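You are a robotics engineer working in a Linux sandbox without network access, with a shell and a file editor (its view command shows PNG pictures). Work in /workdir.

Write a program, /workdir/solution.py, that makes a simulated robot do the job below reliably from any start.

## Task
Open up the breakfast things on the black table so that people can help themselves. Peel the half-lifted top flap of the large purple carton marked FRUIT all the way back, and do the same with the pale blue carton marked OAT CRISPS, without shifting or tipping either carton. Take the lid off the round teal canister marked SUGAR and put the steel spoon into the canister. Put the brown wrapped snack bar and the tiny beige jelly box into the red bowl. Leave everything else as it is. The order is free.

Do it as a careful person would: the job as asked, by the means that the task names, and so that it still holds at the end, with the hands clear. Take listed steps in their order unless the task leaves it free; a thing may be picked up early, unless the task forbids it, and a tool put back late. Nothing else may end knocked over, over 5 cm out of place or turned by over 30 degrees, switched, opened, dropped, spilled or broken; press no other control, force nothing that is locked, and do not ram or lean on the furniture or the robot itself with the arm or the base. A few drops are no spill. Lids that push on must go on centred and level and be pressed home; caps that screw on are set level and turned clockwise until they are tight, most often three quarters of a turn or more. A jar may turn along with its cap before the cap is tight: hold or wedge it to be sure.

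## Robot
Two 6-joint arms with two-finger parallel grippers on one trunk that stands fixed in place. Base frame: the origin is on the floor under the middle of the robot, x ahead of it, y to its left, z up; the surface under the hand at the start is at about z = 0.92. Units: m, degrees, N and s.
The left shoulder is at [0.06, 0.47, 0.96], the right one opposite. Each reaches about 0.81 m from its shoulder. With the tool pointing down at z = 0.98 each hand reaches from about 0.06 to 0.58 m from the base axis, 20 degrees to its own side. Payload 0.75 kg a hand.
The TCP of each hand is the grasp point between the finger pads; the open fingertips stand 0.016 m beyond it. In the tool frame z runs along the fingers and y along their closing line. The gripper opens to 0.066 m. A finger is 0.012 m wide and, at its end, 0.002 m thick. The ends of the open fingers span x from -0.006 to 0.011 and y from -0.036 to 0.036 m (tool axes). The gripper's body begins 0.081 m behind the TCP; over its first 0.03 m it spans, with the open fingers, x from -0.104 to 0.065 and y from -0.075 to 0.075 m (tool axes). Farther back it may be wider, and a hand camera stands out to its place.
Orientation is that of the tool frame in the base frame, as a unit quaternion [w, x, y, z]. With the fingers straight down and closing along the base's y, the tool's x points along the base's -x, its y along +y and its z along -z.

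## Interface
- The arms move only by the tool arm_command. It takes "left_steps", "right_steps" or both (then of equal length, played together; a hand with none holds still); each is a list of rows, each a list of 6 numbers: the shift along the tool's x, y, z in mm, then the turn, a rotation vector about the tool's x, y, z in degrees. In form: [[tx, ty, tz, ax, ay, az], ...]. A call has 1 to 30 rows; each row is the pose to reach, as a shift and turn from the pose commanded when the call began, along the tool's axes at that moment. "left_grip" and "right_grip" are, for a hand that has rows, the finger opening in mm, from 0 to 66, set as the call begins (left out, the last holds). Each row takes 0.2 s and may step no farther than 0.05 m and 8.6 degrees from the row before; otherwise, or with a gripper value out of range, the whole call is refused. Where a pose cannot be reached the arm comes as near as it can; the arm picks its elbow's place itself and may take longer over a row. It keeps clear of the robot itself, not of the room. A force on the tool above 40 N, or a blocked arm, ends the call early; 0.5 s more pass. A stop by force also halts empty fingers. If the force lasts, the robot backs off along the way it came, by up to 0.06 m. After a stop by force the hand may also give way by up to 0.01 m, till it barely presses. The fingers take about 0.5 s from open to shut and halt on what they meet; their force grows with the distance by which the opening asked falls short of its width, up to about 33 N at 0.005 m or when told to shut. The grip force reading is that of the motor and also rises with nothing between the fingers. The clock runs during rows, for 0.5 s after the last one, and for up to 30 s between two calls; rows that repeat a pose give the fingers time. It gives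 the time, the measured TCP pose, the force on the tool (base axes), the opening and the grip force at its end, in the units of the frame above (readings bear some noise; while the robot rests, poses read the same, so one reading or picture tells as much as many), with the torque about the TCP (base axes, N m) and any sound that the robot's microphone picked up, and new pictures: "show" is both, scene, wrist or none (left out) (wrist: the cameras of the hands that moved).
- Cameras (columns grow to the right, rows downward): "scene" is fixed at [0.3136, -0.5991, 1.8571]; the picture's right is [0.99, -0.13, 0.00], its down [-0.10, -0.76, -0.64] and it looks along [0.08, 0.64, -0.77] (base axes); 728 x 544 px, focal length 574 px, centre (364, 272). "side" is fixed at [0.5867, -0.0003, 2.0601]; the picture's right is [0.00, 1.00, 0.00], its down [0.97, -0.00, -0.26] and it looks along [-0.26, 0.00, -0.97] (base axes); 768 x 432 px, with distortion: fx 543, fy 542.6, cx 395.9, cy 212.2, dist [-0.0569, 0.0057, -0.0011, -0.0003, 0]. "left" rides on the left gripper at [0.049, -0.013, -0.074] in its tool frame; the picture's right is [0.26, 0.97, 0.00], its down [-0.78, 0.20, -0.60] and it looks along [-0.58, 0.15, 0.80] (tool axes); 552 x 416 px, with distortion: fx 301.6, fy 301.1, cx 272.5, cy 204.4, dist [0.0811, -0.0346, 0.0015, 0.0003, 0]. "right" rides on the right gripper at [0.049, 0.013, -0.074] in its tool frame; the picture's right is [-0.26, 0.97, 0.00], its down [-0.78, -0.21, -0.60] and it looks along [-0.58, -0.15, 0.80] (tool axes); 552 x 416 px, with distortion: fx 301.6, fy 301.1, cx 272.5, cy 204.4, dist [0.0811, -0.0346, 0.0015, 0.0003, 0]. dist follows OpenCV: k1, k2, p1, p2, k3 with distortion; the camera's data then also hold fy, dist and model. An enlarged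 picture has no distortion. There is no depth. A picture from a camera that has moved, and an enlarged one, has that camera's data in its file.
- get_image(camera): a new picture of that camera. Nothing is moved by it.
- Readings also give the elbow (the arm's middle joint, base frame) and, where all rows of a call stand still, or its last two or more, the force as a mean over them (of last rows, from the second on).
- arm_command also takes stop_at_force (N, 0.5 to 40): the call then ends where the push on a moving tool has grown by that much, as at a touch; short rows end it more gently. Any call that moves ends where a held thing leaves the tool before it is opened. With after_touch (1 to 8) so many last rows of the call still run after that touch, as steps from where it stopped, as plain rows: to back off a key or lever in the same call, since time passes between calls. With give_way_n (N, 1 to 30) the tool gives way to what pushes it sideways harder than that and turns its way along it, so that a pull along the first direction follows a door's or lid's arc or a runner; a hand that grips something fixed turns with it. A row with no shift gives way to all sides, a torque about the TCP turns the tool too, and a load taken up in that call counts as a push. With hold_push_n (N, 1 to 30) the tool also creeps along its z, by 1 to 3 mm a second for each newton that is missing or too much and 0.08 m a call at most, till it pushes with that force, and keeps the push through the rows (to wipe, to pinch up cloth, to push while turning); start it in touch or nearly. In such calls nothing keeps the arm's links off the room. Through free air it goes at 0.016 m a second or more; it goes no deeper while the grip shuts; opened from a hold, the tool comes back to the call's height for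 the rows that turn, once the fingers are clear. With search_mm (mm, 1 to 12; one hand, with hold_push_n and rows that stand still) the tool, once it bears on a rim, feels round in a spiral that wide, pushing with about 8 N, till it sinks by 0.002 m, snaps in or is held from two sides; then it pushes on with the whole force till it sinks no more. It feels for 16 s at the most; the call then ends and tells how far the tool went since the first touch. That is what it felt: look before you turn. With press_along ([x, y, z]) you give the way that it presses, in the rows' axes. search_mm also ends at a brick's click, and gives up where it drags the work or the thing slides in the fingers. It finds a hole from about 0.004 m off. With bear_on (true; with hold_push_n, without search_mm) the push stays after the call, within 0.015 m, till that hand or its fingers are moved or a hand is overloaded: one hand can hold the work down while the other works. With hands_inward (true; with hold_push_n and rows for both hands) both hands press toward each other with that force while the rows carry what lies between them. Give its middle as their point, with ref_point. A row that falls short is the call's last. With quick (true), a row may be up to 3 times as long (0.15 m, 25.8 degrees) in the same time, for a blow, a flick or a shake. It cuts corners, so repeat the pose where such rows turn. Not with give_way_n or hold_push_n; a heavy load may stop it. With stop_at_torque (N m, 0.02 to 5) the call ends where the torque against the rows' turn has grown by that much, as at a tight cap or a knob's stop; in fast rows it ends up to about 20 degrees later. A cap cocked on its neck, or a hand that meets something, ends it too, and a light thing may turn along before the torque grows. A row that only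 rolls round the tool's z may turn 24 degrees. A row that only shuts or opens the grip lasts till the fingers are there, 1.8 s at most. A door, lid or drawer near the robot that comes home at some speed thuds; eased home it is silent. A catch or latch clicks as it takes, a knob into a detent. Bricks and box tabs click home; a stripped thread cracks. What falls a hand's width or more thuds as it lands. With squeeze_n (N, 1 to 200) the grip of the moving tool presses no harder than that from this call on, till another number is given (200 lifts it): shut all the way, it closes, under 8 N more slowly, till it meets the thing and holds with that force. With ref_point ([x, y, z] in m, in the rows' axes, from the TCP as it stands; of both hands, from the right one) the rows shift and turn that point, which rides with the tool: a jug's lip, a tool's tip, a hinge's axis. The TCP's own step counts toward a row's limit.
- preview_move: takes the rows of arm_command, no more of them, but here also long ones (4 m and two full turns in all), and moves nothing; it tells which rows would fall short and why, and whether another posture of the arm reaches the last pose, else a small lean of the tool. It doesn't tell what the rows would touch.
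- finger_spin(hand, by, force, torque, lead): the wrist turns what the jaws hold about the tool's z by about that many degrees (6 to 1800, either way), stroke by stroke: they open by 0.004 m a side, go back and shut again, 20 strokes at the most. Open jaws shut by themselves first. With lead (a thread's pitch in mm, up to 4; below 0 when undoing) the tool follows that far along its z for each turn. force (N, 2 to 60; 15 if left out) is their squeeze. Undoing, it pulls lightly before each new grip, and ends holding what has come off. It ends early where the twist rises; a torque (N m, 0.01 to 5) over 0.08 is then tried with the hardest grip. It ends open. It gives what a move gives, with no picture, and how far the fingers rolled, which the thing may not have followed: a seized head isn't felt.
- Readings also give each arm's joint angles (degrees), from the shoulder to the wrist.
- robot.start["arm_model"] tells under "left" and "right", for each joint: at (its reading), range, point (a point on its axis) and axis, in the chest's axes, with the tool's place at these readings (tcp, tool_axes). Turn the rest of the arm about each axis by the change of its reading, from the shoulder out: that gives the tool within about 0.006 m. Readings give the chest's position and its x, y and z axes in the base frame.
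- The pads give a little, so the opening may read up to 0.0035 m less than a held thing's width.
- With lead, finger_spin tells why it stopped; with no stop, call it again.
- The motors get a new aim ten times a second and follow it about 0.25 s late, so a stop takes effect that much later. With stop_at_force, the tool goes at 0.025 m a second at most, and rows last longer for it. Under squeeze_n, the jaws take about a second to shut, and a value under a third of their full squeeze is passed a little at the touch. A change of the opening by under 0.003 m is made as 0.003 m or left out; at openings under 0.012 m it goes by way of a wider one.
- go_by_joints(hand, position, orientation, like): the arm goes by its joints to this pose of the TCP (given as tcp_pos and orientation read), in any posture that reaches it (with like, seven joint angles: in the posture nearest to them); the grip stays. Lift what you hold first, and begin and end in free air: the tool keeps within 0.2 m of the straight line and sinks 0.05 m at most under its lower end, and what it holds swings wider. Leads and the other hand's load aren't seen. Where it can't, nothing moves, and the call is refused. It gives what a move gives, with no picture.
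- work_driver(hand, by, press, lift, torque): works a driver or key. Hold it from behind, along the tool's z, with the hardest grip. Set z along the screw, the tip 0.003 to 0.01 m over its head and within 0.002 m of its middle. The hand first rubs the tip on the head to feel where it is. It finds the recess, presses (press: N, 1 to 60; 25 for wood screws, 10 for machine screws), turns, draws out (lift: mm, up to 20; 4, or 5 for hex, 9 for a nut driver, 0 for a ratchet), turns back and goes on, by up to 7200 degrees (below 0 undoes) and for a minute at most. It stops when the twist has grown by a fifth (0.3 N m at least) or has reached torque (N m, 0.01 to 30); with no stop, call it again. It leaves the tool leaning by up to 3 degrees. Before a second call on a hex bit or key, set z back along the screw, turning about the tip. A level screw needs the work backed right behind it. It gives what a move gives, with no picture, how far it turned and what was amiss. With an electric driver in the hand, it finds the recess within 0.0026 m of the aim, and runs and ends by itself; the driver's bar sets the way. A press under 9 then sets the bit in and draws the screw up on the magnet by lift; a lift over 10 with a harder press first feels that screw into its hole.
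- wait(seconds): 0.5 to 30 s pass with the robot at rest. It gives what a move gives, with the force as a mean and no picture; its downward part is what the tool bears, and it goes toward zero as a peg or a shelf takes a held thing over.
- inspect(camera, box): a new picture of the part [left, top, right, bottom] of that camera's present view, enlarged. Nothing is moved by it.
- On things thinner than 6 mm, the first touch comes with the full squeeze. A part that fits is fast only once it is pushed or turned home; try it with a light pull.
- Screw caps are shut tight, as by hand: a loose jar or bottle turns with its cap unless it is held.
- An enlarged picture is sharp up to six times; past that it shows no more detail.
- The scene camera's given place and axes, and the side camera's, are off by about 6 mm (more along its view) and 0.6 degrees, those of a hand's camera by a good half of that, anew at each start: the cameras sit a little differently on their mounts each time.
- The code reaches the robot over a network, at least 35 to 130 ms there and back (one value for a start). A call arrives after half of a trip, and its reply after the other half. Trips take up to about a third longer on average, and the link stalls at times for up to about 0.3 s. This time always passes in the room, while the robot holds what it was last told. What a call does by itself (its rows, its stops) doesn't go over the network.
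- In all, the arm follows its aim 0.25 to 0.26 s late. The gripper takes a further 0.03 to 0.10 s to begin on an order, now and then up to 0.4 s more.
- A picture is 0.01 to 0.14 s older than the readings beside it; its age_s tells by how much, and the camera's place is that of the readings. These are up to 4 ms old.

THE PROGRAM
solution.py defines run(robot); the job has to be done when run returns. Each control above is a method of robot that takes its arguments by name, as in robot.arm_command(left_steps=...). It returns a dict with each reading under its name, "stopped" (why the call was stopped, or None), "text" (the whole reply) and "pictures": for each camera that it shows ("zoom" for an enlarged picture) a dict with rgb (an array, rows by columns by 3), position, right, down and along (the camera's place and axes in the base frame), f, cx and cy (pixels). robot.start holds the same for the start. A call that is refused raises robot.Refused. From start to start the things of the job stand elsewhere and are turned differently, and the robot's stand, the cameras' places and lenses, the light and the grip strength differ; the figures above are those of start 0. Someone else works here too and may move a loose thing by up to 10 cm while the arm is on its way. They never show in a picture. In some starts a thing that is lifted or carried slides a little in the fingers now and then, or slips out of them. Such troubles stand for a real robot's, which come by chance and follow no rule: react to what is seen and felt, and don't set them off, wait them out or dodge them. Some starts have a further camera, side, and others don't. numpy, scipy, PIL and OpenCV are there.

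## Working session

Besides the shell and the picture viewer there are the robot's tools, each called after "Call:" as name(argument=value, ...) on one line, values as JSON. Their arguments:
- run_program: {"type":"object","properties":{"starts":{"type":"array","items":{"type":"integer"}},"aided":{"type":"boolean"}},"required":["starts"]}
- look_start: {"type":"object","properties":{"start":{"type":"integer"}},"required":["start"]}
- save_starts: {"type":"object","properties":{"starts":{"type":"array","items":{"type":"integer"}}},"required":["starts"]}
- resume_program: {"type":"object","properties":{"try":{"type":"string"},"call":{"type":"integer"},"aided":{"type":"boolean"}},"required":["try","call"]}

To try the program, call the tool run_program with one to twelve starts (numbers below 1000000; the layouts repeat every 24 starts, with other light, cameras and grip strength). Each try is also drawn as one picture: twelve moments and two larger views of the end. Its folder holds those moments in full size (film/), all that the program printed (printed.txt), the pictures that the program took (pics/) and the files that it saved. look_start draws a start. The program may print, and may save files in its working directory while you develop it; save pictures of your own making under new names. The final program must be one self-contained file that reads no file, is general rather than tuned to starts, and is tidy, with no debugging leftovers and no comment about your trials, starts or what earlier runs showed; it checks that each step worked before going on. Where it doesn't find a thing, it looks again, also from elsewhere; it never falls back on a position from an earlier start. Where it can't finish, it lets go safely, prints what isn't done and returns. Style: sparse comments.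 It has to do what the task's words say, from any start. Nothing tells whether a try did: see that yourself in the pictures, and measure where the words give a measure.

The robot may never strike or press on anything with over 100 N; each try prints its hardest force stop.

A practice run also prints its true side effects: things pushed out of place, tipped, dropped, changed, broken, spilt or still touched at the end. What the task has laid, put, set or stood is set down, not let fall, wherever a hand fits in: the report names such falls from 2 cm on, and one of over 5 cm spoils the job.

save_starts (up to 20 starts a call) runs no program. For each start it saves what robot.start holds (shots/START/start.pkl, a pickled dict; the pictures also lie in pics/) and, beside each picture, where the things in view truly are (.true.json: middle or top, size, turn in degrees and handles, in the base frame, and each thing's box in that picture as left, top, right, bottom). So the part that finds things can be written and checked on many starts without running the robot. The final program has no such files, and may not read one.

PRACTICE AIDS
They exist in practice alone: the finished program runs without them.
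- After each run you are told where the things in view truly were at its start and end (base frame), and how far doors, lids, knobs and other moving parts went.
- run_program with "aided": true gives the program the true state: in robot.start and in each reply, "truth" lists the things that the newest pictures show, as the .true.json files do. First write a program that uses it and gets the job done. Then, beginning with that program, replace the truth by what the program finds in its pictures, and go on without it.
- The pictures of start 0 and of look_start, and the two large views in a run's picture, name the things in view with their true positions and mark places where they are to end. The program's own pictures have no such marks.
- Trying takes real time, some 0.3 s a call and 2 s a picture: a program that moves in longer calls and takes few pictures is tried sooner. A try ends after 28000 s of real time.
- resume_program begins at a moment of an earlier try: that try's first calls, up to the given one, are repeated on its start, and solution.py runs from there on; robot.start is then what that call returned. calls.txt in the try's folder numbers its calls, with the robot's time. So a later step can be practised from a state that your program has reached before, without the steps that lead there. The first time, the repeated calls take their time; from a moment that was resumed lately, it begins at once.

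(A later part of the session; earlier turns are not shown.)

```bash
cd /workdir && cat src/a_head.py src/b_things.py src/c_view.py
```

```text
"""Open two cartons and the sugar canister, put the spoon in it, fill the red bowl."""
from copy import copy
from dataclasses import dataclass, replace
from itertools import product

import cv2
import numpy as np
from scipy import ndimage
from scipy.spatial.transform import Rotation

DEG = np.pi / 180
UP = np.array([0, 0, 1.0])
TABLE = 0.92
WORK_AREA = np.array([[0.24, -0.56], [0.78, 0.52]])


# ---------------------------------------------------------------- geometry

def rot(axis, angle):
    c, s = np.cos(angle), np.sin(angle)
    i, j = (axis + 1) % 3, (axis + 2) % 3
    m = np.eye(3)
    m[i, i], m[i, j], m[j, i], m[j, j] = c, -s, s, c
    return m


def turn(vector):
    return Rotation.from_rotvec(vector).as_matrix()


def turn_vector(matrix):
    return Rotation.from_matrix(matrix).as_rotvec()


def norm(v):
    return np.linalg.norm(v, axis=-1)


def wrap(angle, period=2 * np.pi):
    return (angle + period / 2) % period - period / 2


def lathe(profile, n=32):
    a = np.linspace(0, 2 * np.pi, n, endpoint=False)
    return np.vstack([np.c_[r * np.cos(a), r * np.sin(a), np.full(n, z)] for r, z in profile])


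def block(dx, dy, dz):
    return np.array(list(product((-dx / 2, dx / 2), (-dy / 2, dy / 2), (0, dz))))


def line_gap(points, corners):
    """Distance from each point to a line through these corners."""
    start, along = corners[:-1], np.diff(corners, axis=0)
    offset = points[:, None] - start
    share = np.clip((offset * along).sum(2) / (along ** 2).sum(1), 0, 1)
    return norm(offset - share[..., None] * along).min(1)


def in_work_area(pos, margin=0.0):
    return ((pos[..., :2] > WORK_AREA[0] - margin) & (pos[..., :2] < WORK_AREA[1] + margin)).all(-1)


def table_grid(cell, margin):
    (x0, y0), (x1, y1) = WORK_AREA + [[-margin], [margin]]
    y, x = np.meshgrid(np.arange(y0, y1, cell), np.arange(x0, x1, cell))
    return np.stack([x, y, np.full_like(x, TABLE)], -1)


def climb(score, start, steps, levels=5):
    """Pattern search for a maximum."""
    x, steps = np.array(start, float), np.diag(steps)
    best = score(x)
    for _ in range(levels):
        for _ in range(20):
            before = best
            for step in (*steps, *-steps):
                value = score(x + step)
                if value > best:
                    x, best = x + step, value
            if best == before:
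                break
        steps = steps / 2
    return x, best


def cheapest(options, extra):
    """Of (cost, item) pairs the item, or None, for which cost + extra(item) is least, and that sum."""
    best, total = None, np.inf
    for cost, item in sorted(options, key=lambda option: option[0]):
        if cost >= total:
            break
        cost += extra(item)
        if cost < total:
            best, total = item, cost
    return best, total


def squeeze_cost(gap, least, plenty=0.025):
    return np.inf if gap < least else max(0, plenty - gap) * 30


# ---------------------------------------------------------------- the things

CARTONS = ('fruit', 'oat')
SIZES = {'fruit': (0.053, 0.235, 0.191), 'oat': (0.049, 0.186, 0.198), 'bar': (0.125, 0.034, 0.021),
         'jelly': (0.054, 0.029, 0.050), 'spoon': (0.189, 0.039, 0.018)}
FLAP_AJAR, FLAP_OPEN = 40 * DEG, 170 * DEG
# Round things as radius against height; the spoon as height and half width along its length.
PROFILES = {'canister': np.array([(0, 0), (0.053, 0), (0.053, 0.135)]),
            'lid': np.array([(0.0555, 0), (0.0555, 0.015), (0.048, 0.0205), (0.025, 0.025), (0, 0.0265)]),
            'bowl': np.array([(0, 0), (0.03, 0), (0.042, 0.005), (0.0585, 0.02), (0.0685, 0.04), (0.0755, 0.047), (0.0755, 0.05)])}
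KNOB = np.array([(0.005, 0.032), (0.0105, 0.037), (0.0105, 0.041), (0.008, 0.044)])
LID_SEAT = 0.121
SPOON = np.array([(-0.094, 0.002, 0.0055), (-0.07, 0.003, 0.0055), (-0.026, 0.008, 0.004), (0.025, 0.016, 0.0025)])
SHAPES = {name: lathe(profile) for name, profile in PROFILES.items()}
SHAPES.update(
    knob=lathe(KNOB, 16), rim=lathe([(0.0517, 0.135)]),
    belly=lathe(PROFILES['bowl'][:-2]), lip=lathe(PROFILES['bowl'][-2:]),
    scoop=lathe([(1, 0.012), (0.5, 0.002)], 16) * [0.031, 0.0195, 1] + [0.0635, 0, 0],
    stem=np.array([(x, side * half, z) for x, z, half in SPOON for side in (-1, 1)]),
    bar=np.vstack([block(0.084, 0.024, 0.021), block(0.09, 0.034, 0.011) + UP * 0.005, block(0.125, 0.03, 0) + UP * 0.0105]))
COLOUR = {'bowl': 'red', 'canister': 'teal', 'fruit': 'purple', 'oat': 'pale blue', 'lid': 'teal',
          'bar': 'brown', 'jelly': 'beige', 'spoon': 'steel'}


@dataclass
class Thing:
    """A thing with the middle of its foot at pos. A carton's flap is hinged along its +x side."""
    name: str
    pos: np.ndarray
    yaw: float = 0.0
    size: tuple = ()
    flap: float = FLAP_AJAR
    covered: bool = True
    with_spoon: bool = False
    inside: str = ''
    quality: float = 0.0
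    seen: float = 0.0

    def world(self, points):
        return np.asarray(points) @ rot(2, self.yaw).T + self.pos

    def local(self, points):
        return (points - self.pos) @ rot(2, self.yaw)

    def shifted(self, change):
        x, y, yaw, flap = change
        return replace(self, pos=self.pos + [x, y, 0], yaw=self.yaw + yaw, flap=self.flap + flap)

    def near(self, other):
        return norm(self.pos - other.pos) < 0.012 and abs(wrap(self.yaw - other.yaw)) < 10 * DEG and self.size == other.size

    def flap_section(self):
        """Hinge, free edge and edge of the tuck tab, as x and z."""
        width, _, height = self.size
        angles = self.flap - np.array([0, 105 * DEG])
        parts = np.c_[-np.cos(angles), np.sin(angles)] * [[width], [0.0135]]
        return np.cumsum([(width / 2 - 0.0005, height), *parts], axis=0)

    def shells(self):
        """Convex pieces that together give the thing's outline."""
        if self.name in CARTONS:
            halves = self.size[1] / 2 - np.array([0.001, 0.001, 0.007])
            flap = [(x, side * half, z) for (x, z), half in zip(self.flap_section(), halves) for side in (-1, 1)]
            return [block(*self.size), np.array(flap)]
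        if self.name == 'jelly':
            return [block(*self.size)]
        if self.name == 'canister' and self.covered:
            return [SHAPES['canister'], SHAPES['lid'] + UP * LID_SEAT]
        pieces = {'bowl': ('belly', 'lip'), 'spoon': ('scoop', 'stem')}
        return [SHAPES[piece] for piece in pieces.get(self.name, [self.name])]

    def details(self, eye):
        """Outlines that show inside the thing's own from this point of its frame."""
        if self.name in CARTONS and eye[0] < -0.06:
            return [block(*self.size)[:4]]
        if self.name == 'canister':
            return [SHAPES['knob'] + UP * LID_SEAT if self.covered else SHAPES['rim']]
        return [SHAPES['knob']] * (self.name == 'lid')

    def outline(self):
        return self.world(np.vstack(self.shells()))

    def patches(self):
        """Convex patches of colour as (points, colour, weight); a weight of -1 cuts a hole."""
        colour = COLOUR[self.name]
        if self.name == 'spoon':
            return [(self.world(shell), colour, weight) for shell, weight in zip(self.shells(), (1, 2))]
        if self.name in CARTONS and self.flap > 2 * FLAP_AJAR:
            body = self.world(block(*self.size))
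            return [(body, colour, 1), (body[1::2], colour, -1)]
        patches = [(self.outline(), colour, 1)]
        if self.name == 'canister' and not self.covered:
            patches.append((self.world(SHAPES['rim']), colour, -1))
        if self.name == 'lid':
            patches.append((self.world(SHAPES['knob']), 'brown', 3))
        return patches

    def gap(self, points):
        """Distance from each point to the thing."""
        x, y, z = self.local(points).T
        if self.name in PROFILES:
            section = np.c_[np.hypot(x, y), z]
            gap = line_gap(section, PROFILES[self.name]) - 0.002
            if self.with_spoon:
                gap = np.minimum(gap, line_gap(section, np.array([(0, 0.17), (0.06, 0.17), (0.04, 0.135)])) - 0.02)
            if self.name == 'canister' and self.covered:
                gap = np.minimum(gap, replace(self, name='lid', pos=self.pos + UP * LID_SEAT).gap(points))
            return np.minimum(gap, norm(section - [0, 0.036]) - 0.011) if self.name == 'lid' else gap
        beyond = np.c_[abs(x), abs(y), z] - np.multiply(self.size, [0.5, 0.5, 1])
        gap = norm(np.maximum(beyond, 0)) + np.minimum(beyond.max(1), 0)
        if self.name in CARTONS:
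            gap = np.minimum(gap, np.hypot(line_gap(np.c_[x, z], self.flap_section()), np.maximum(beyond[:, 1], 0)))
        return gap


# ---------------------------------------------------------------- pictures

# Hue range in degrees, saturation range, and least brightness as a multiple of the table's.
COLOURS = {'purple': (245, 300, 0.17, 1, 0.4), 'pale blue': (165, 225, 0.1, 0.38, 1.1),
           'teal': (165, 200, 0.38, 1, 0.5), 'red': (-15, 11, 0.3, 1, 0.6), 'brown': (12, 42, 0.28, 1, 0.6),
           'beige': (12, 55, 0.1, 0.42, 1.5), 'tan': (12, 55, 0.13, 0.42, 0.7)}
TABLE_TOP, TABLE_COLOUR = block(0.74, 1.1, 0) + [0.62, -0.1, TABLE], np.array([68, 65, 61.0])


class View:
    """A picture without distortion, with its camera and its colour classes."""

    def __init__(self, picture):
        self.origin = np.array(picture['position'], float)
        self.axes = np.array([picture['right'], picture['down'], picture['along']], float)
        self.focal = np.array([picture['f'], picture.get('fy', picture['f'])])
        self.centre = np.array([picture['cx'], picture['cy']])
        rgb = np.asarray(picture['rgb'], np.float32)
        self.shape = rgb.shape[:2]
        self.hidden = np.zeros(self.shape, bool)
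        if picture.get('dist') is not None:
            k = np.vstack([np.c_[np.diag(self.focal), self.centre], UP])
            maps = cv2.initUndistortRectifyMap(k, np.array(picture['dist'], float), None, k, self.shape[::-1], cv2.CV_32FC1)
            self.hidden = cv2.remap(np.ones(self.shape, np.float32), *maps, cv2.INTER_LINEAR) < 0.99
            rgb = cv2.remap(rgb, *maps, cv2.INTER_LINEAR, borderMode=cv2.BORDER_REPLICATE)
        self.rgb = cv2.GaussianBlur(rgb, (0, 0), 0.7)
        self.tone = np.sqrt(self.rgb)
        self.masks = {}

    def depth(self, points):
        return (points - self.origin) @ self.axes[2]

    def pixel_size(self, point):
        return max(norm(point - self.origin), 0.1) / self.focal[0]

    def project(self, points):
        q = (points - self.origin) @ self.axes.T
        return np.clip(q[..., :2] / np.maximum(q[..., 2:], 0.01) * self.focal + self.centre, -9000, 9000)

    def on_plane(self, pixel, z):
        ray = np.append((np.asarray(pixel) - self.centre) / self.focal, 1) @ self.axes
        return self.origin + ray * (z - self.origin[2]) / min(ray[2], -1e-3)

    def sample(self, image, pixels, outside=0):
        u, v = (np.atleast_2d(pixels[..., k]).astype(np.float32) for k in (0, 1))
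        return cv2.remap(np.asarray(image, np.float32), u, v, cv2.INTER_LINEAR, borderValue=(outside,) * 3)

    def hull(self, points):
        return cv2.convexHull(np.int32(self.project(points) * 16))[:, 0]

    def region(self, points, grow=0.0):
        """Mask of the convex hull of the points, grown by a length in metres."""
        mask = np.zeros(self.shape, np.uint8)
        if self.depth(points).max() > 0.02:
            hull = self.hull(points)
            cv2.fillConvexPoly(mask, hull, 1, shift=4)
            if grow:
                cv2.polylines(mask, [hull], True, 1, int(2 * grow / self.pixel_size(points.mean(0))) + 1, shift=4)
        return mask > 0

    def silhouette(self, thing, grow=0.0):
        return np.any([self.region(thing.world(shell), grow) for shell in thing.shells()], axis=0)

    def total(self, image, points):
        hull = self.hull(points)
        low = np.clip(hull.min(0) // 16, 0, self.shape[::-1])
        high = np.clip(hull.max(0) // 16 + 2, 0, self.shape[::-1])
        if (high <= low).any() or self.depth(points[0]) < 0.02:
            return 0.0
        mask = np.zeros((high - low)[::-1], np.uint8)
        cv2.fillConvexPoly(mask, np.int32(hull - low * 16), 1, shift=4)
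        return float((image[low[1]:high[1], low[0]:high[0]] * mask).sum())

    def hide_balls(self, centres, radii):
        mask = self.hidden.astype(np.uint8)
        for pixel, depth, radius in zip(self.project(centres), self.depth(centres), radii):
            if depth > 0.05:
                cv2.circle(mask, tuple(np.int32(pixel)), int(radius * self.focal[0] / depth), 1, -1)
        self.hidden = mask > 0

    def table_colour(self, guess, leeway):
        """The colour of the table top, from the dark pixels on it whose tint is near that of a guess."""
        pixels = self.rgb[self.region(TABLE_TOP) & ~self.hidden]
        pixels = pixels[((pixels / guess).min(1) > (1 - leeway) * (pixels / guess).max(1)) & (pixels.max(1) < 125)]
        return np.median(pixels, 0) if len(pixels) > 3000 else guess

    def classify(self, cast):
        """Balance the colours on the table top and sort the pixels into classes."""
        self.table, grey = self.region(TABLE_TOP), self.table_colour(cast, 0.2)
        glare = np.clip((self.rgb.max(2, keepdims=True) - 225) / 25, 0, 1)
        gain = grey.mean() / grey * (1 - glare) + glare
        self.balanced = np.float32(self.rgb * gain / np.clip(grey.mean(), 55, 75))
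        hue, sat, val = cv2.split(cv2.cvtColor(self.balanced, cv2.COLOR_RGB2HSV))
        for name, (h0, h1, s0, s1, v0) in COLOURS.items():
            self.masks[name] = ((hue - h0) % 360 < h1 - h0) & (sat > s0) & (sat <= s1) & (val > v0)
        self.masks['beige'] |= (sat < 0.2) & (val > 2.4) & (~self.masks['pale blue'] | (self.rgb[..., 0] > self.rgb[..., 2]))
        self.masks['bare'] = (sat * np.minimum(val, 1) < 0.13) & (val < 2.1)

    def contrast(self):
        """How far each pixel departs from its surroundings, where 1 is a clear departure."""
        if 'contrast' not in self.masks:
            shrink = min(1, (self.origin[2] - TABLE) * 1.1 / self.focal[0] / 0.0025)
            small = cv2.resize(np.uint8(np.clip(self.balanced * 60, 0, 255)), None, fx=shrink, fy=shrink, interpolation=cv2.INTER_AREA)
            around = cv2.resize(cv2.medianBlur(small, 23), self.shape[::-1]) / np.float32(60)
            change = np.log((self.balanced + 0.3) / (around + 0.3))
            light = change.mean(2)
            self.masks['contrast'] = np.maximum(light / 0.2, -light / 0.35) + norm(change - light[..., None]) / 0.12
        return self.masks['contrast']

    def evidence(self, colour):
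        """Per pixel: +1 for a thing of this colour, -1 against it."""
        if colour == 'steel':
            return np.minimum(self.contrast(), 1) * 2 - 1
        weight = np.where(self.masks['bare'], -1, -0.3).astype(np.float32)
        if colour in ('purple', 'pale blue'):
            weight[self.masks['beige'] | self.masks['brown']] = 0.3
        if colour == 'pale blue':
            weight[self.masks['purple'] | self.masks['teal']] = -0.6
        if colour == 'beige':
            weight[self.masks['tan']], weight[self.masks['red']] = 0.15, -1
        weight[self.masks[colour]] = 1
        if colour == 'pale blue':
            weight[~self.table & self.masks[colour]] = 0.2
        return weight

    def edges(self, pixels, normals, reach):
        """The offset along each normal to the clearest edge nearby, and whether there is one."""
        steps = np.arange(-reach - 0.75, reach + 0.8, 0.25)
        lines = pixels[:, None] + normals[:, None] * steps[:, None]
        tangents = normals[:, None, ::-1] * [1, -1]
        profile = sum(self.sample(self.tone, lines + k * tangents) for k in (-2, 0, 2)) / 3
        slope, steps = norm(profile[:, 6:] - profile[:, :-6]), steps[3:-3]
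        k = (np.minimum(slope, 1 + slope / 4) * np.exp(-0.5 * (steps / reach) ** 2)).argmax(1)
        return steps[k], (slope.max(1) > 0.3) & (abs(steps[k]) < reach)

    def crease(self, ends, hidden):
        """How clear an edge runs between two points, in the part that is in sight."""
        line = self.project(np.linspace(*ends, 40))
        across = (line[-1] - line[0])[::-1] * [1, -1] / max(norm(line[-1] - line[0]), 1)
        steps = np.r_[-1:1:5j] * max(1, 0.002 / self.pixel_size(ends.mean(0)))
        near, far = (self.sample(self.tone, line + (steps[:, None, None] + side) * across) for side in (-1, 1))
        seen = self.sample(hidden, line, 1)[0] < 0.5
        return (norm((near - far)[:, seen].sum(1)).max() * seen.sum()) ** 0.5 / len(line)

    def ridge(self, ends, hidden):
        """How clearly a thin bar between two points stands out from a ground that is alike on both its sides."""
        line = self.project(np.linspace(*ends, 24))
        along = line[-1] - line[0]
        across = along[::-1] * [0.009, -0.009] / max(norm(along), 1) / self.pixel_size(ends.mean(0))
        strips = np.array([line - across, line, line + across])
        seen = self.sample(hidden, strips, 1).max(0) < 0.5
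        if seen.sum() < 7 or seen.mean() * norm(along) < 20:
            return 0.0
        left, middle, right = self.sample(self.tone, strips[:, seen])
        return np.median(np.minimum(norm(middle - left), norm(middle - right)) - norm(left - right))

    def contour(self, thing, hidden):
        """Points on the thing's visible outlines, as a mix of its corners, and their normals in the picture."""
        shells = [thing.world(shell) for shell in thing.shells()]
        pieces = shells + [thing.world(detail) for detail in thing.details(thing.local(self.origin))]
        corners = np.vstack(pieces)
        mixes, normals, first = [np.zeros((0, len(corners)))], [np.zeros((0, 2))], 0
        for number, piece in enumerate(pieces):
            first += len(piece)
            if self.depth(piece).min() < 0.02:
                continue
            order = cv2.convexHull(np.float32(self.project(piece)), returnPoints=False)[:, 0] + first - len(piece)
            after = np.roll(order, -1)
            sides = self.project(corners[after]) - self.project(corners[order])
            length = np.r_[0, np.cumsum(norm(sides))]
            at = np.arange(2, length[-1], max(5, length[-1] / 200))
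            k = np.searchsorted(length, at) - 1
            share = (at - length[k]) / norm(sides)[k]
            mix = np.zeros((len(at), len(corners)))
            mix[range(len(at)), order[k]], mix[range(len(at)), after[k]] = 1 - share, share
            normal = sides[k, ::-1] * [1, -1] / norm(sides)[k, None]
            covered = hidden
            if number < len(shells):
                covered = np.any([hidden] + [self.region(other) for other in shells if other is not piece], axis=0)
            if len(at):
                pixels = self.project(mix @ corners)
                free = self.sample(covered, pixels + 3 * normal, 1)[0] + self.sample(hidden, pixels - 3 * normal, 1)[0] < 0.1
                mixes.append(mix[free])
                normals.append(normal[free])
        return np.vstack(mixes), np.vstack(normals)
```

```bash
cd /workdir && cat src/d_find.py src/e_kinematics.py src/g_world.py
```

```text
class Search:
    """Fits the silhouette of one thing to the colours in some views, leaving out their hidden pixels."""

    def __init__(self, thing, views, hidden, within=9.0):
        self.thing, self.views, self.hidden, self.within = thing, views, hidden, within
        self.colour = COLOUR[thing.name]
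        self.weights = [{colour: view.evidence(colour) * ~mask for _, colour, _ in thing.patches()}
                        for view, mask in zip(views, hidden)]
        self.turns = thing.name in ('bar', 'jelly', 'spoon')

    def at(self, x):
        return replace(self.thing, pos=np.array([x[0], x[1], self.thing.pos[2]]), yaw=x[2] if self.turns else self.thing.yaw)

    def allowed(self, pos, margin=0.0):
        return in_work_area(pos, margin) & (norm(pos[..., :2] - self.thing.pos[:2]) < self.within + margin)

    def score(self, x):
        thing = self.at(x)
        return sum(weight * view.total(weights[colour], points) * view.pixel_size(thing.pos) ** 1.5
                   for points, colour, weight in thing.patches() for view, weights in zip(self.views, self.weights))

    def refine(self, pos, yaw, levels=4):
        n = 3 if self.turns else 2
        return climb(self.score, [pos[0], pos[1], yaw][:n], [0.008, 0.008, 0.12][:n], levels)

    def marks(self, thing):
        """For each view: how well the thing fills its silhouette without spilling over, and its share and pixels in sight."""
        patches = [(points, weight) for points, colour, weight in thing.patches() if colour == self.colour]
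        marks = np.zeros((len(self.views), 3))
        for mark, view, weights, hidden in zip(marks, self.views, self.weights, self.hidden):
            inside, core, wider = np.zeros((3, *view.shape), bool)
            area = 0
            for points, weight in patches:
                inside = inside | view.region(points) if weight > 0 else inside & ~view.region(points)
                core |= view.region(points, 0.005)
                wider |= view.region(points, 0.014)
                area += np.clip(weight, -0.5, 1) * cv2.contourArea(view.hull(points)) / 256
            seen, rim = inside & ~hidden, wider & ~core & ~hidden
            if seen.sum() > 40 and rim.sum() > 10:
                fill = np.clip(weights[self.colour][seen] * 0.8 + 0.4, 0, 1).mean()
                spill = np.clip(weights[self.colour][rim] * 1.4 - 0.4, 0, 1).mean()
                mark[:] = fill - spill, min(1, seen.sum() / max(area, 1)), seen.sum()
                if thing.name == 'spoon':
                    ridge = max(view.ridge(thing.world([(-0.088, y, 0.002), (0.01, y, 0.013)]), hidden) for y in (-0.002, 0, 0.002))
                    mark[0] += 0.15 * np.clip(ridge - 0.8, -1.8, 0.7)
        return marks

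    def judge(self, x):
        thing = self.at(x)
        quality, share, _ = self.marks(thing).T
        weight = share ** 2 / [view.pixel_size(thing.pos) for view in self.views]
        return replace(thing, quality=quality @ weight / max(weight.sum(), 1e-9), seen=share.max())

    def gain(self, fit):
        """How much better a fit is than the thing's known place, in the views that show both. Losses count double."""
        old, new = self.marks(self.thing), self.marks(fit)
        weight = np.minimum(old, new)[:, 1] ** 2 / [view.pixel_size(fit.pos) for view in self.views]
        change = (new - old)[:, 0]
        return np.minimum(change, 2 * change) @ weight / max(weight.sum(), 1e-9)

    def blob_seeds(self, view, weight):
        mask = cv2.morphologyEx(np.uint8(weight > 0.9), cv2.MORPH_OPEN, np.ones((2, 2)))
        _, _, stats, middles = cv2.connectedComponentsWithStats(cv2.morphologyEx(mask, cv2.MORPH_CLOSE, np.ones((5, 5))))
        height = (TABLE + self.thing.outline()[:, 2].max()) / 2
        found = []
        for k in 1 + np.argsort(-stats[1:, cv2.CC_STAT_AREA])[:30]:
            pos = view.on_plane(middles[k], height)
            if stats[k, cv2.CC_STAT_AREA] * view.pixel_size(pos) ** 2 > 2.5e-4 and self.allowed(pos, 0.05):
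                found.append(pos)
        return [(pos, yaw * DEG) for pos in found[:5] for yaw in ((0, 60, 120) if self.turns else (0,))]

    def spoon_seeds(self, cell=0.002):
        """Matched filter on the table plane: contrast along the spoon and none beside it."""
        plane = table_grid(cell, 0.1) + UP * 0.008
        flat = sum(view.sample(weights[self.colour], view.project(plane)) * (view.depth(plane) > 0.02)
                   for view, weights in zip(self.views, self.weights))
        found = []
        for yaw in np.arange(0, 360, 6) * DEG:
            kernel = np.zeros((121, 121), np.float32)
            for points, _, weight in replace(self.thing, pos=np.zeros(3), yaw=yaw).patches():
                hull = cv2.convexHull(np.int32((points[:, 1::-1] / cell + 60) * 16))
                kernel += weight * cv2.fillConvexPoly(np.zeros(kernel.shape, np.uint8), hull, 1, shift=4)
            gap = ndimage.distance_transform_edt(kernel == 0)
            beside = (gap > 2) & (gap < 7)
            response = cv2.filter2D(flat, -1, kernel / kernel.sum() - beside / np.float32(beside.sum()))
            response[~self.allowed(plane)] = -9
            k = np.unravel_index(response.argmax(), response.shape)
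            found.append((response[k], plane[k], yaw))
        return [seed[1:] for seed in sorted(found, key=lambda seed: -seed[0])[:8]]

    def nearby(self):
        return self.judge(self.refine(self.thing.pos, self.thing.yaw)[0])

    def anywhere(self):
        if self.thing.name == 'spoon':
            seeds = self.spoon_seeds()
        else:
            seeds = [seed for view, weights in zip(self.views, self.weights) for seed in self.blob_seeds(view, weights[self.colour])]
        seeds = sorted(seeds, key=lambda seed: -self.score([*seed[0][:2], seed[1]]))[:24]
        distinct = []
        for x, _ in sorted((self.refine(*seed, 2) for seed in seeds), key=lambda fit: -fit[1]):
            if self.allowed(x) and all(norm(x[:2] - other[:2]) > 0.03 for other in distinct):
                distinct.append(x)
        fits = [self.judge(self.refine(x, x[-1])[0]) for x in distinct[:4]]
        return max(fits, key=merit, default=replace(self.thing, quality=0, seen=0))


def merit(fit):
    return fit.quality * min(1, fit.seen / 0.7) ** 0.5


# ---------------------------------------------------------------- the arms

UPPER_ARM, FOREARM, HAND = 0.3059, 0.300, 0.1998
JOINT_RANGE = np.array([[-170, -85, 22, -160, 14, -168], [170, 77, 150, 160, 121, 168]]) * DEG
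JOINT_SCALE = np.array([3, 3, 2, 1, 1, 0.5])
WIDE, TIP_X, TIP_Z = 0.066, 0.0032, 0.016
BODY = np.array([[0, y, -0.085, 0.026] for y in (-0.055, -0.028, 0, 0.028, 0.055)] + [[0.053, y, -0.084, 0.018] for y in (-0.015, 0.015)]
                + [[0.035, 0, -0.105, 0.022], [-0.008, 0, -0.118, 0.035], [-0.05, 0, -0.125, 0.02],
                   [-0.088, 0, -0.118, 0.034], [0, 0, -0.16, 0.032], [0, 0, -0.2, 0.038]])


def pointing(azimuth, pitch, roll=0.0):
    """Tool axes that point along an azimuth and below the level by a pitch."""
    return rot(2, azimuth) @ rot(1, np.pi / 2 + pitch) @ rot(2, roll)


def poses_between(start, end, steps):
    spin = turn_vector(end[1] @ start[1].T)
    return [(start[0] + share * (end[0] - start[0]), turn(share * spin) @ start[1]) for share in np.linspace(0, 1, steps + 1)]


def forward(shoulder, q):
    """TCP, tool axes, elbow and wrist at these joint angles."""
    upper, fore = rot(2, q[0]) @ rot(1, q[1]), rot(2, q[0]) @ rot(1, q[1] + q[2])
    axes = fore @ rot(2, q[3]) @ rot(1, q[4]) @ rot(2, q[5])
    elbow = shoulder + UPPER_ARM * upper[:, 2]
    wrist = elbow + FOREARM * fore[:, 2]
    return wrist + HAND * axes[:, 2], axes, elbow, wrist


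def inverse(shoulder, pos, axes):
    v = pos - HAND * axes[:, 2] - shoulder
    bend = np.arccos(np.clip((v @ v - UPPER_ARM ** 2 - FOREARM ** 2) / (2 * UPPER_ARM * FOREARM), -1, 1))
    waist = np.arctan2(v[1], v[0])
    lean = np.arctan2(norm(v[:2]), v[2]) - np.arctan2(FOREARM * np.sin(bend), UPPER_ARM + FOREARM * np.cos(bend))
    m = (rot(2, waist) @ rot(1, lean + bend)).T @ axes
    return np.array([waist, lean, bend, np.arctan2(m[1, 2], m[0, 2]), np.arccos(np.clip(m[2, 2], -1, 1)),
                     np.arctan2(m[2, 1], -m[2, 0])])


def finger(opening, side, depths=np.arange(7) * 0.012):
    """Points along the four long edges of one finger, in the tool frame, by their depth behind its tip."""
    return np.array([[TIP_X + sign * (0.0048 + flare * d), side * (opening / 2 + y + splay * d), TIP_Z - d]
                     for d in depths for sign in (-1, 1) for flare, y, splay in ((0.348, 0, 0.094), (0.21, 0.0027, 0.41))])


def hand_balls(opening):
    """The gripper as rows of x, y, z and radius in the tool frame."""
    fingers = np.vstack([finger(opening, -1), finger(opening, 1)])
    return np.vstack([np.c_[fingers, np.zeros(len(fingers))], BODY])


# ---------------------------------------------------------------- what is where

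LANDMARKS = ('bowl', 'canister', 'fruit')
GOOD_FIT = {'bowl': 0.55, 'canister': 0.5, 'fruit': 0.35, 'oat': 0.4, 'lid': 0.35, 'bar': 0.35, 'jelly': 0.55, 'spoon': 0.55}
VESSELS = {'bar': ('bowl', 0.028, 0.045), 'jelly': ('bowl', 0.016, 0.055), 'lid': ('canister', LID_SEAT, 0.035)}


class World:
    """Estimates the places of the things and the errors of all cameras together, as one Kalman filter."""

    def __init__(self, robot):
        self.robot, self.things, self.aligned, self.pushed = robot, {}, set(), set()
        self.arms = {name: Arm(robot, name, self.things) for name in ('left', 'right')}
        self.fixed = [name for name in robot.start['pictures'] if name in ('scene', 'side')]
        self.cameras = {**self.arms, **{name: FixedCamera(name) for name in self.fixed}}
        self.casts = {name: View(robot.start['pictures'][name]).table_colour(TABLE_COLOUR, 0.42) for name in self.cameras}
        self.models = {name: Thing(name, UP * TABLE, size=SIZES.get(name, ())) for name in COLOUR}
        spreads = {**{name: camera.spread for name, camera in self.cameras.items()}, **{name: np.ones(4) for name in COLOUR}}
        self.cov = np.diag(np.concatenate(list(spreads.values())) ** 2)
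        ends = np.cumsum([len(spread) for spread in spreads.values()])
        self.pending = np.zeros(len(self.cov))
        self.index = {name: np.arange(end - len(spread), end) for (name, spread), end in zip(spreads.items(), ends)}

    def put(self, thing, spread=0.03):
        """Enter a thing at a new and still uncertain place."""
        k = self.index[thing.name]
        self.things[thing.name] = thing
        self.cov[k], self.cov[:, k], self.pending[k] = 0, 0, 0
        self.cov[k, k] = np.array([spread, spread, 0.03 if thing.name in CARTONS else 0.3, 0.03]) ** 2

    def snap(self, name):
        camera = self.cameras[name]
        view = View(self.robot.get_image(camera=name)['pictures'][name])
        view.camera, view.reading = camera, camera.reading(view)
        view.origin, view.axes = camera.place(view.reading, camera.error)
        for arm in self.arms.values():
            if arm is camera:
                view.opening, view.load = arm.opening, arm.load
            else:
                centres, radii = arm.balls(arm.joints)
                view.hide_balls(centres, radii + 0.012)
        return view

    def prepare(self, view):
        camera = view.camera
        view.origin, view.axes = camera.place(view.reading, camera.error)
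        if camera.name in self.arms:
            pos, axes = forward(camera.base(), view.reading + camera.error[:6])[:2]
            load = [] if view.load is None else [(view.load, 0.008)]
            for points, grow in [(finger(view.opening, side), 0.0015) for side in (-1, 1)] + load:
                view.hidden |= view.region(points @ axes.T + pos, grow)
        view.classify(self.casts[camera.name])

    def hidden(self, view, thing, everything=False):
        """The pixels of a view in which other things stand before this one, or anywhere."""
        foot = np.array([[*view.origin[:2], TABLE + 0.01]])
        before = [other for name, other in self.things.items() if name not in (thing.name, thing.inside)
                  and (everything or other.inside == thing.name or other.gap(foot) < thing.gap(foot))]
        return np.any([view.hidden] + [view.silhouette(other, 0.004) for other in before], axis=0)

    def search(self, thing, views, everything=False, within=9.0):
        return Search(thing, views, [self.hidden(view, thing, everything) for view in views], within)

    def align(self, views):
        """First bearings for cameras that may still be some degrees off."""
        sightings = []
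        for name in LANDMARKS:
            model = self.things.get(name, self.models[name])
            fits = [(view, Search(model, [view], [view.hidden]).anywhere()) for view in views]
            fits = [(view, fit) for view, fit in fits if merit(fit) > GOOD_FIT[name] and fit.seen > 0.45]
            if fits:
                middle = np.median([fit.pos for _, fit in fits], axis=0)
                if name not in self.things:
                    self.put(min((fit for _, fit in fits), key=lambda fit: norm(fit.pos - middle)))
                sightings += [(view, fit) for view, fit in fits if norm(fit.pos - self.things[name].pos) < 0.08]
        self.adjust(views, sightings)
        self.aligned |= {view.camera.name for view, _ in sightings}

    def shown(self, thing, views):
        """How well the thing fits in each of the views that should show it."""
        return [quality for quality, share, pixels in self.search(thing, views).marks(thing) if share > 0.2 or pixels > 1000]

    def locate(self, name, views):
        """Whether the views show the thing, at its last place or at a new one."""
        known, need = self.things.get(name), GOOD_FIT[name]
        if not known:
            return self.discover(self.models[name], views)
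        shown = self.shown(known, views)
        if not shown:
            return name in LANDMARKS and self.discover(known, views, 0.16)
        search = self.search(known, views)
        still, fit = search.judge([*known.pos[:2], known.yaw]), search.nearby()
        if fit.quality > need and fit.seen > 0.45 and search.gain(fit) > 0.13:
            self.put(fit)
            return True
        faint = need + 0.1 if known.covered and name != 'spoon' else 0.4
        return still.quality > need or self.discover(known, views, 0.16) or max(shown) > faint

    def discover(self, last, views, within=9.0):
        """Look for a thing at a new place: on the table, or else in or on the vessel that can take it."""
        name = last.name
        homes = [(replace(last, pos=np.r_[last.pos[:2], TABLE], inside=''), within)]
        vessel, height, play = VESSELS.get(name, ('', 0, 0))
        if vessel in self.things:
            homes.append((replace(last, pos=self.things[vessel].pos + UP * height, inside=vessel), play))
        sizes = [SIZES[name], tuple(np.take(SIZES[name], [0, 2, 1]))] if name == 'jelly' else [last.size]
        for model, radius in homes:
            fits = [self.search(replace(model, size=size), views, True, radius).anywhere() if name not in LANDMARKS
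                    else Search(model, views, [view.hidden for view in views], radius).anywhere() for size in sizes]
            fit = max(fits, key=lambda fit: merit(fit) + 0.08 * (fit.size == sizes[0]))
            core = (fit.outline() + fit.outline().mean(0)) / 2
            free = fit.inside or all(other.gap(core).min() > -0.006 for other in self.things.values() if other.name != name)
            if merit(fit) > GOOD_FIT[name] + 0.05 and fit.seen > 0.45 and free:
                self.put(fit)
                return True
        return False

    def lose(self, thing):
        """Forget where a thing is, apart from a hint."""
        self.things.pop(thing.name, None)
        self.models[thing.name] = replace(thing, pos=np.r_[thing.pos[:2], TABLE], inside='')

    def find_flap(self, name, views):
        """Set a pushed flap to the angle at which it covers bare card, and its own edge and that of its tab show."""
        carton, k = self.things[name], self.index[name][3]
        masks, half = [self.hidden(view, carton) for view in views], carton.size[1] / 2 - 0.01
        cards = [np.where(view.masks['beige'] | view.masks['brown'], 0.3 + 0.7 * view.table, -1) * 10 * view.pixel_size(carton.pos) ** 1.5
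                 * ~(mask | view.region(carton.world(block(*carton.size)))) for view, mask in zip(views, masks)]

        def score(each):
            hinge, *edges = [each.world([(x, -half, z), (x, half, z)]) for x, z in each.flap_section()]
            total = 0.5 * (each.flap > FLAP_OPEN - 4.5 * DEG)
            for view, card, mask in zip(views, cards, masks):
                inner, outer = sorted(edges, key=lambda edge: cv2.contourArea(view.hull(np.vstack([hinge, edge]))))
                total += view.total(card, each.world(each.shells()[1])) + view.crease(outer, mask) + 0.6 * view.crease(inner, mask)
            return total
        self.things[name] = max((replace(carton, flap=angle) for angle in np.arange(30, 173) * DEG), key=score)
        self.cov[k], self.cov[:, k], self.cov[k, k] = 0, 0, 0.02 ** 2

    def study(self, views, names):
        """Update the estimate from these views; returns the names of the things that they show."""
        for view in views:
            self.prepare(view)
            k = self.index[view.camera.name]
            self.cov[k, k] += view.camera.drift ** 2
        if any(view.camera.name not in self.aligned for view in views):
            self.align(views)
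        found = [name for name in COLOUR if name in names and self.locate(name, views)]
        for name in found:
            k = self.index[name]
            self.cov[k, k] += np.array([0.001, 0.001, 0.005, 0]) ** 2
            if name in self.pushed:
                self.cov[k, k] += np.array([0.008, 0.002, 0.02, 0]) ** 2
                self.find_flap(name, views)
                self.pushed.remove(name)
        sightings = []
        for name, thing in self.things.items():
            if name in found or name in LANDMARKS + CARTONS:
                sightings += [(view, thing) for view, (quality, share, pixels) in zip(views, self.search(thing, views).marks(thing))
                              if (share > 0.15 or pixels > 1000) and quality > (0.2 if name in found else GOOD_FIT[name])]
        self.cov, self.pending = self.adjust(views, sightings), 0 * self.pending
        return found

    def adjust(self, views, sightings):
        """Move cameras and things until the outlines lie on the edges in the views. Returns the new covariance."""
        prior = np.linalg.inv(self.cov)
        masks = [self.hidden(view, thing) for view, thing in sightings]
        for turn_number, reach in enumerate((10, 10, 7, 5, 3, 2, 2)):
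            normal, pull = prior.copy(), -prior @ self.pending
            for (view, first), hidden in zip(sightings, masks):
                k = np.r_[self.index[view.camera.name], self.index[first.name]]
                slopes, misses = self.edge_terms(view, first if turn_number == 0 else None, first.name, hidden, reach)
                normal[np.ix_(k, k)] += slopes.T @ slopes
                pull[k] += slopes.T @ misses
            step = np.linalg.solve(normal, pull)
            self.pending += step
            for name, camera in self.cameras.items():
                camera.error = camera.error + step[self.index[name]]
            for name, thing in self.things.items():
                self.things[name] = thing.shifted(step[self.index[name]])
        for view in views:
            view.origin, view.axes = view.camera.place(view.reading, view.camera.error)
        return np.linalg.inv(normal)

    def edge_terms(self, view, guess, name, hidden, reach):
        """Weighted distances from one outline to its edges, and their slopes over the camera's and the thing's values."""
        camera, thing = view.camera, self.things[name]
        view.origin, view.axes = camera.place(view.reading, camera.error)
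        guess = guess or thing
        mix, normals = view.contour(guess, hidden)
        if len(mix) < 8:
            return np.zeros((0, len(camera.error) + 4)), np.zeros(0)
        eye, moved = guess.local(view.origin), copy(view)

        def across(change, base=thing):
            moved.origin, moved.axes = camera.place(view.reading, camera.error + change[:-4])
            each = base.shifted(change[-4:])
            return (moved.project(mix @ each.world(np.vstack(each.shells() + each.details(eye)))) * normals).sum(1)

        steps = np.eye(len(camera.error) + 4) * 1e-5
        corners = guess.world(np.vstack(guess.shells() + guess.details(eye)))
        offsets, found = view.edges(view.project(mix @ corners), normals, reach)
        now = across(0 * steps[0])
        slopes = np.transpose([across(step) - now for step in steps]) / 1e-5
        misses = across(0 * steps[0], guess) + offsets - now
        noise = np.hypot(0.6, 0.0007 / view.pixel_size(thing.pos)) * max(1, len(mix) / 25) ** 0.5
        weight = found / noise / np.hypot(1, offsets / (reach / 3.5))
        return slopes * weight[:, None], misses * weight

    def shows_handle(self, view):
        """Whether something thin leans in the canister."""
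        canister = self.things['canister']
        hidden = np.float32(view.hidden | ~view.region(canister.world(SHAPES['rim'])))
        return any(view.ridge(canister.world(np.array([(0.007, skew, 0.055), (0.047, 0, 0.14)]) @ rot(2, angle).T), hidden) > 0.55
                   for angle, skew in product(np.arange(0, 360, 2) * DEG, (0, -0.008, 0.008, -0.016, 0.016)))

    def spoon_turn(self, arm, hold, before, after):
        """How far the held spoon has turned between the fingers. Its scoop is a spot that differs between earlier and later views."""
        (pos, axes), angles = arm.pose, np.arange(-80, 81, 4) * DEG
        scores = np.zeros(len(angles))
        for old, view in zip(before, after):
            sharp, soft = (cv2.GaussianBlur(view.tone - old.tone, (0, 0), blur) for blur in (0.8, 2.5))
            change, shown = np.minimum(2 * norm(sharp - soft), 1), ~(view.hidden | old.hidden)
            for k, angle in enumerate(angles):
                scoop = pos + (SHAPES['scoop'] - hold.point) @ hold.squared @ rot(1, angle) @ axes.T
                inside, around = view.region(scoop, 0.002), view.region(scoop, 0.02) & ~view.region(scoop, 0.008) & shown
                if inside.any() and around.any():
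                    scores[k] += (change[inside & shown] - change[around].mean()).sum() / inside.sum()
        return angles[scores.argmax()] if scores.max() > 0.42 else 0.0

    def clutter(self, views, cell=0.002):
        """Points on the table's plane, and how unlike bare table it looks at each. Lone lines count little."""
        plane = table_grid(cell, 0.15)
        total, weights = 0, 1
        for view in views:
            pixels = view.project(plane)
            hidden = np.any([view.hidden] + [view.silhouette(thing, 0.004) for thing in self.things.values()], axis=0)
            shown = ndimage.binary_erosion((view.sample(hidden, pixels, 1) < 0.1) & (view.depth(plane) > 0.02), iterations=4)
            colour = np.log(view.sample(view.balanced, pixels) + 0.05)
            light = ndimage.grey_opening(colour.mean(2), 11)
            tint = norm(cv2.blur(colour - colour.mean(2, keepdims=True), (7, 7)))
            rough = ndimage.gaussian_gradient_magnitude(light, 1.5) / cell
            odd = np.clip(np.max([tint / 0.03 - 1.3, rough / 40 - 0.2, light / 0.2 - 3], axis=0), 0, 1)
            weight = shown * 0.02 / view.pixel_size(plane.mean((0, 1)))
            total, weights = total + weight * odd, weights + weight
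        dense = np.clip(ndimage.gaussian_filter(total / weights, 0.012 / cell) / 0.1 - 1.1, 0, 1.5)
        return plane[::5, ::5], cv2.blur((0.4 * total + 0.2) / weights + dense, (5, 5))[::5, ::5]
```

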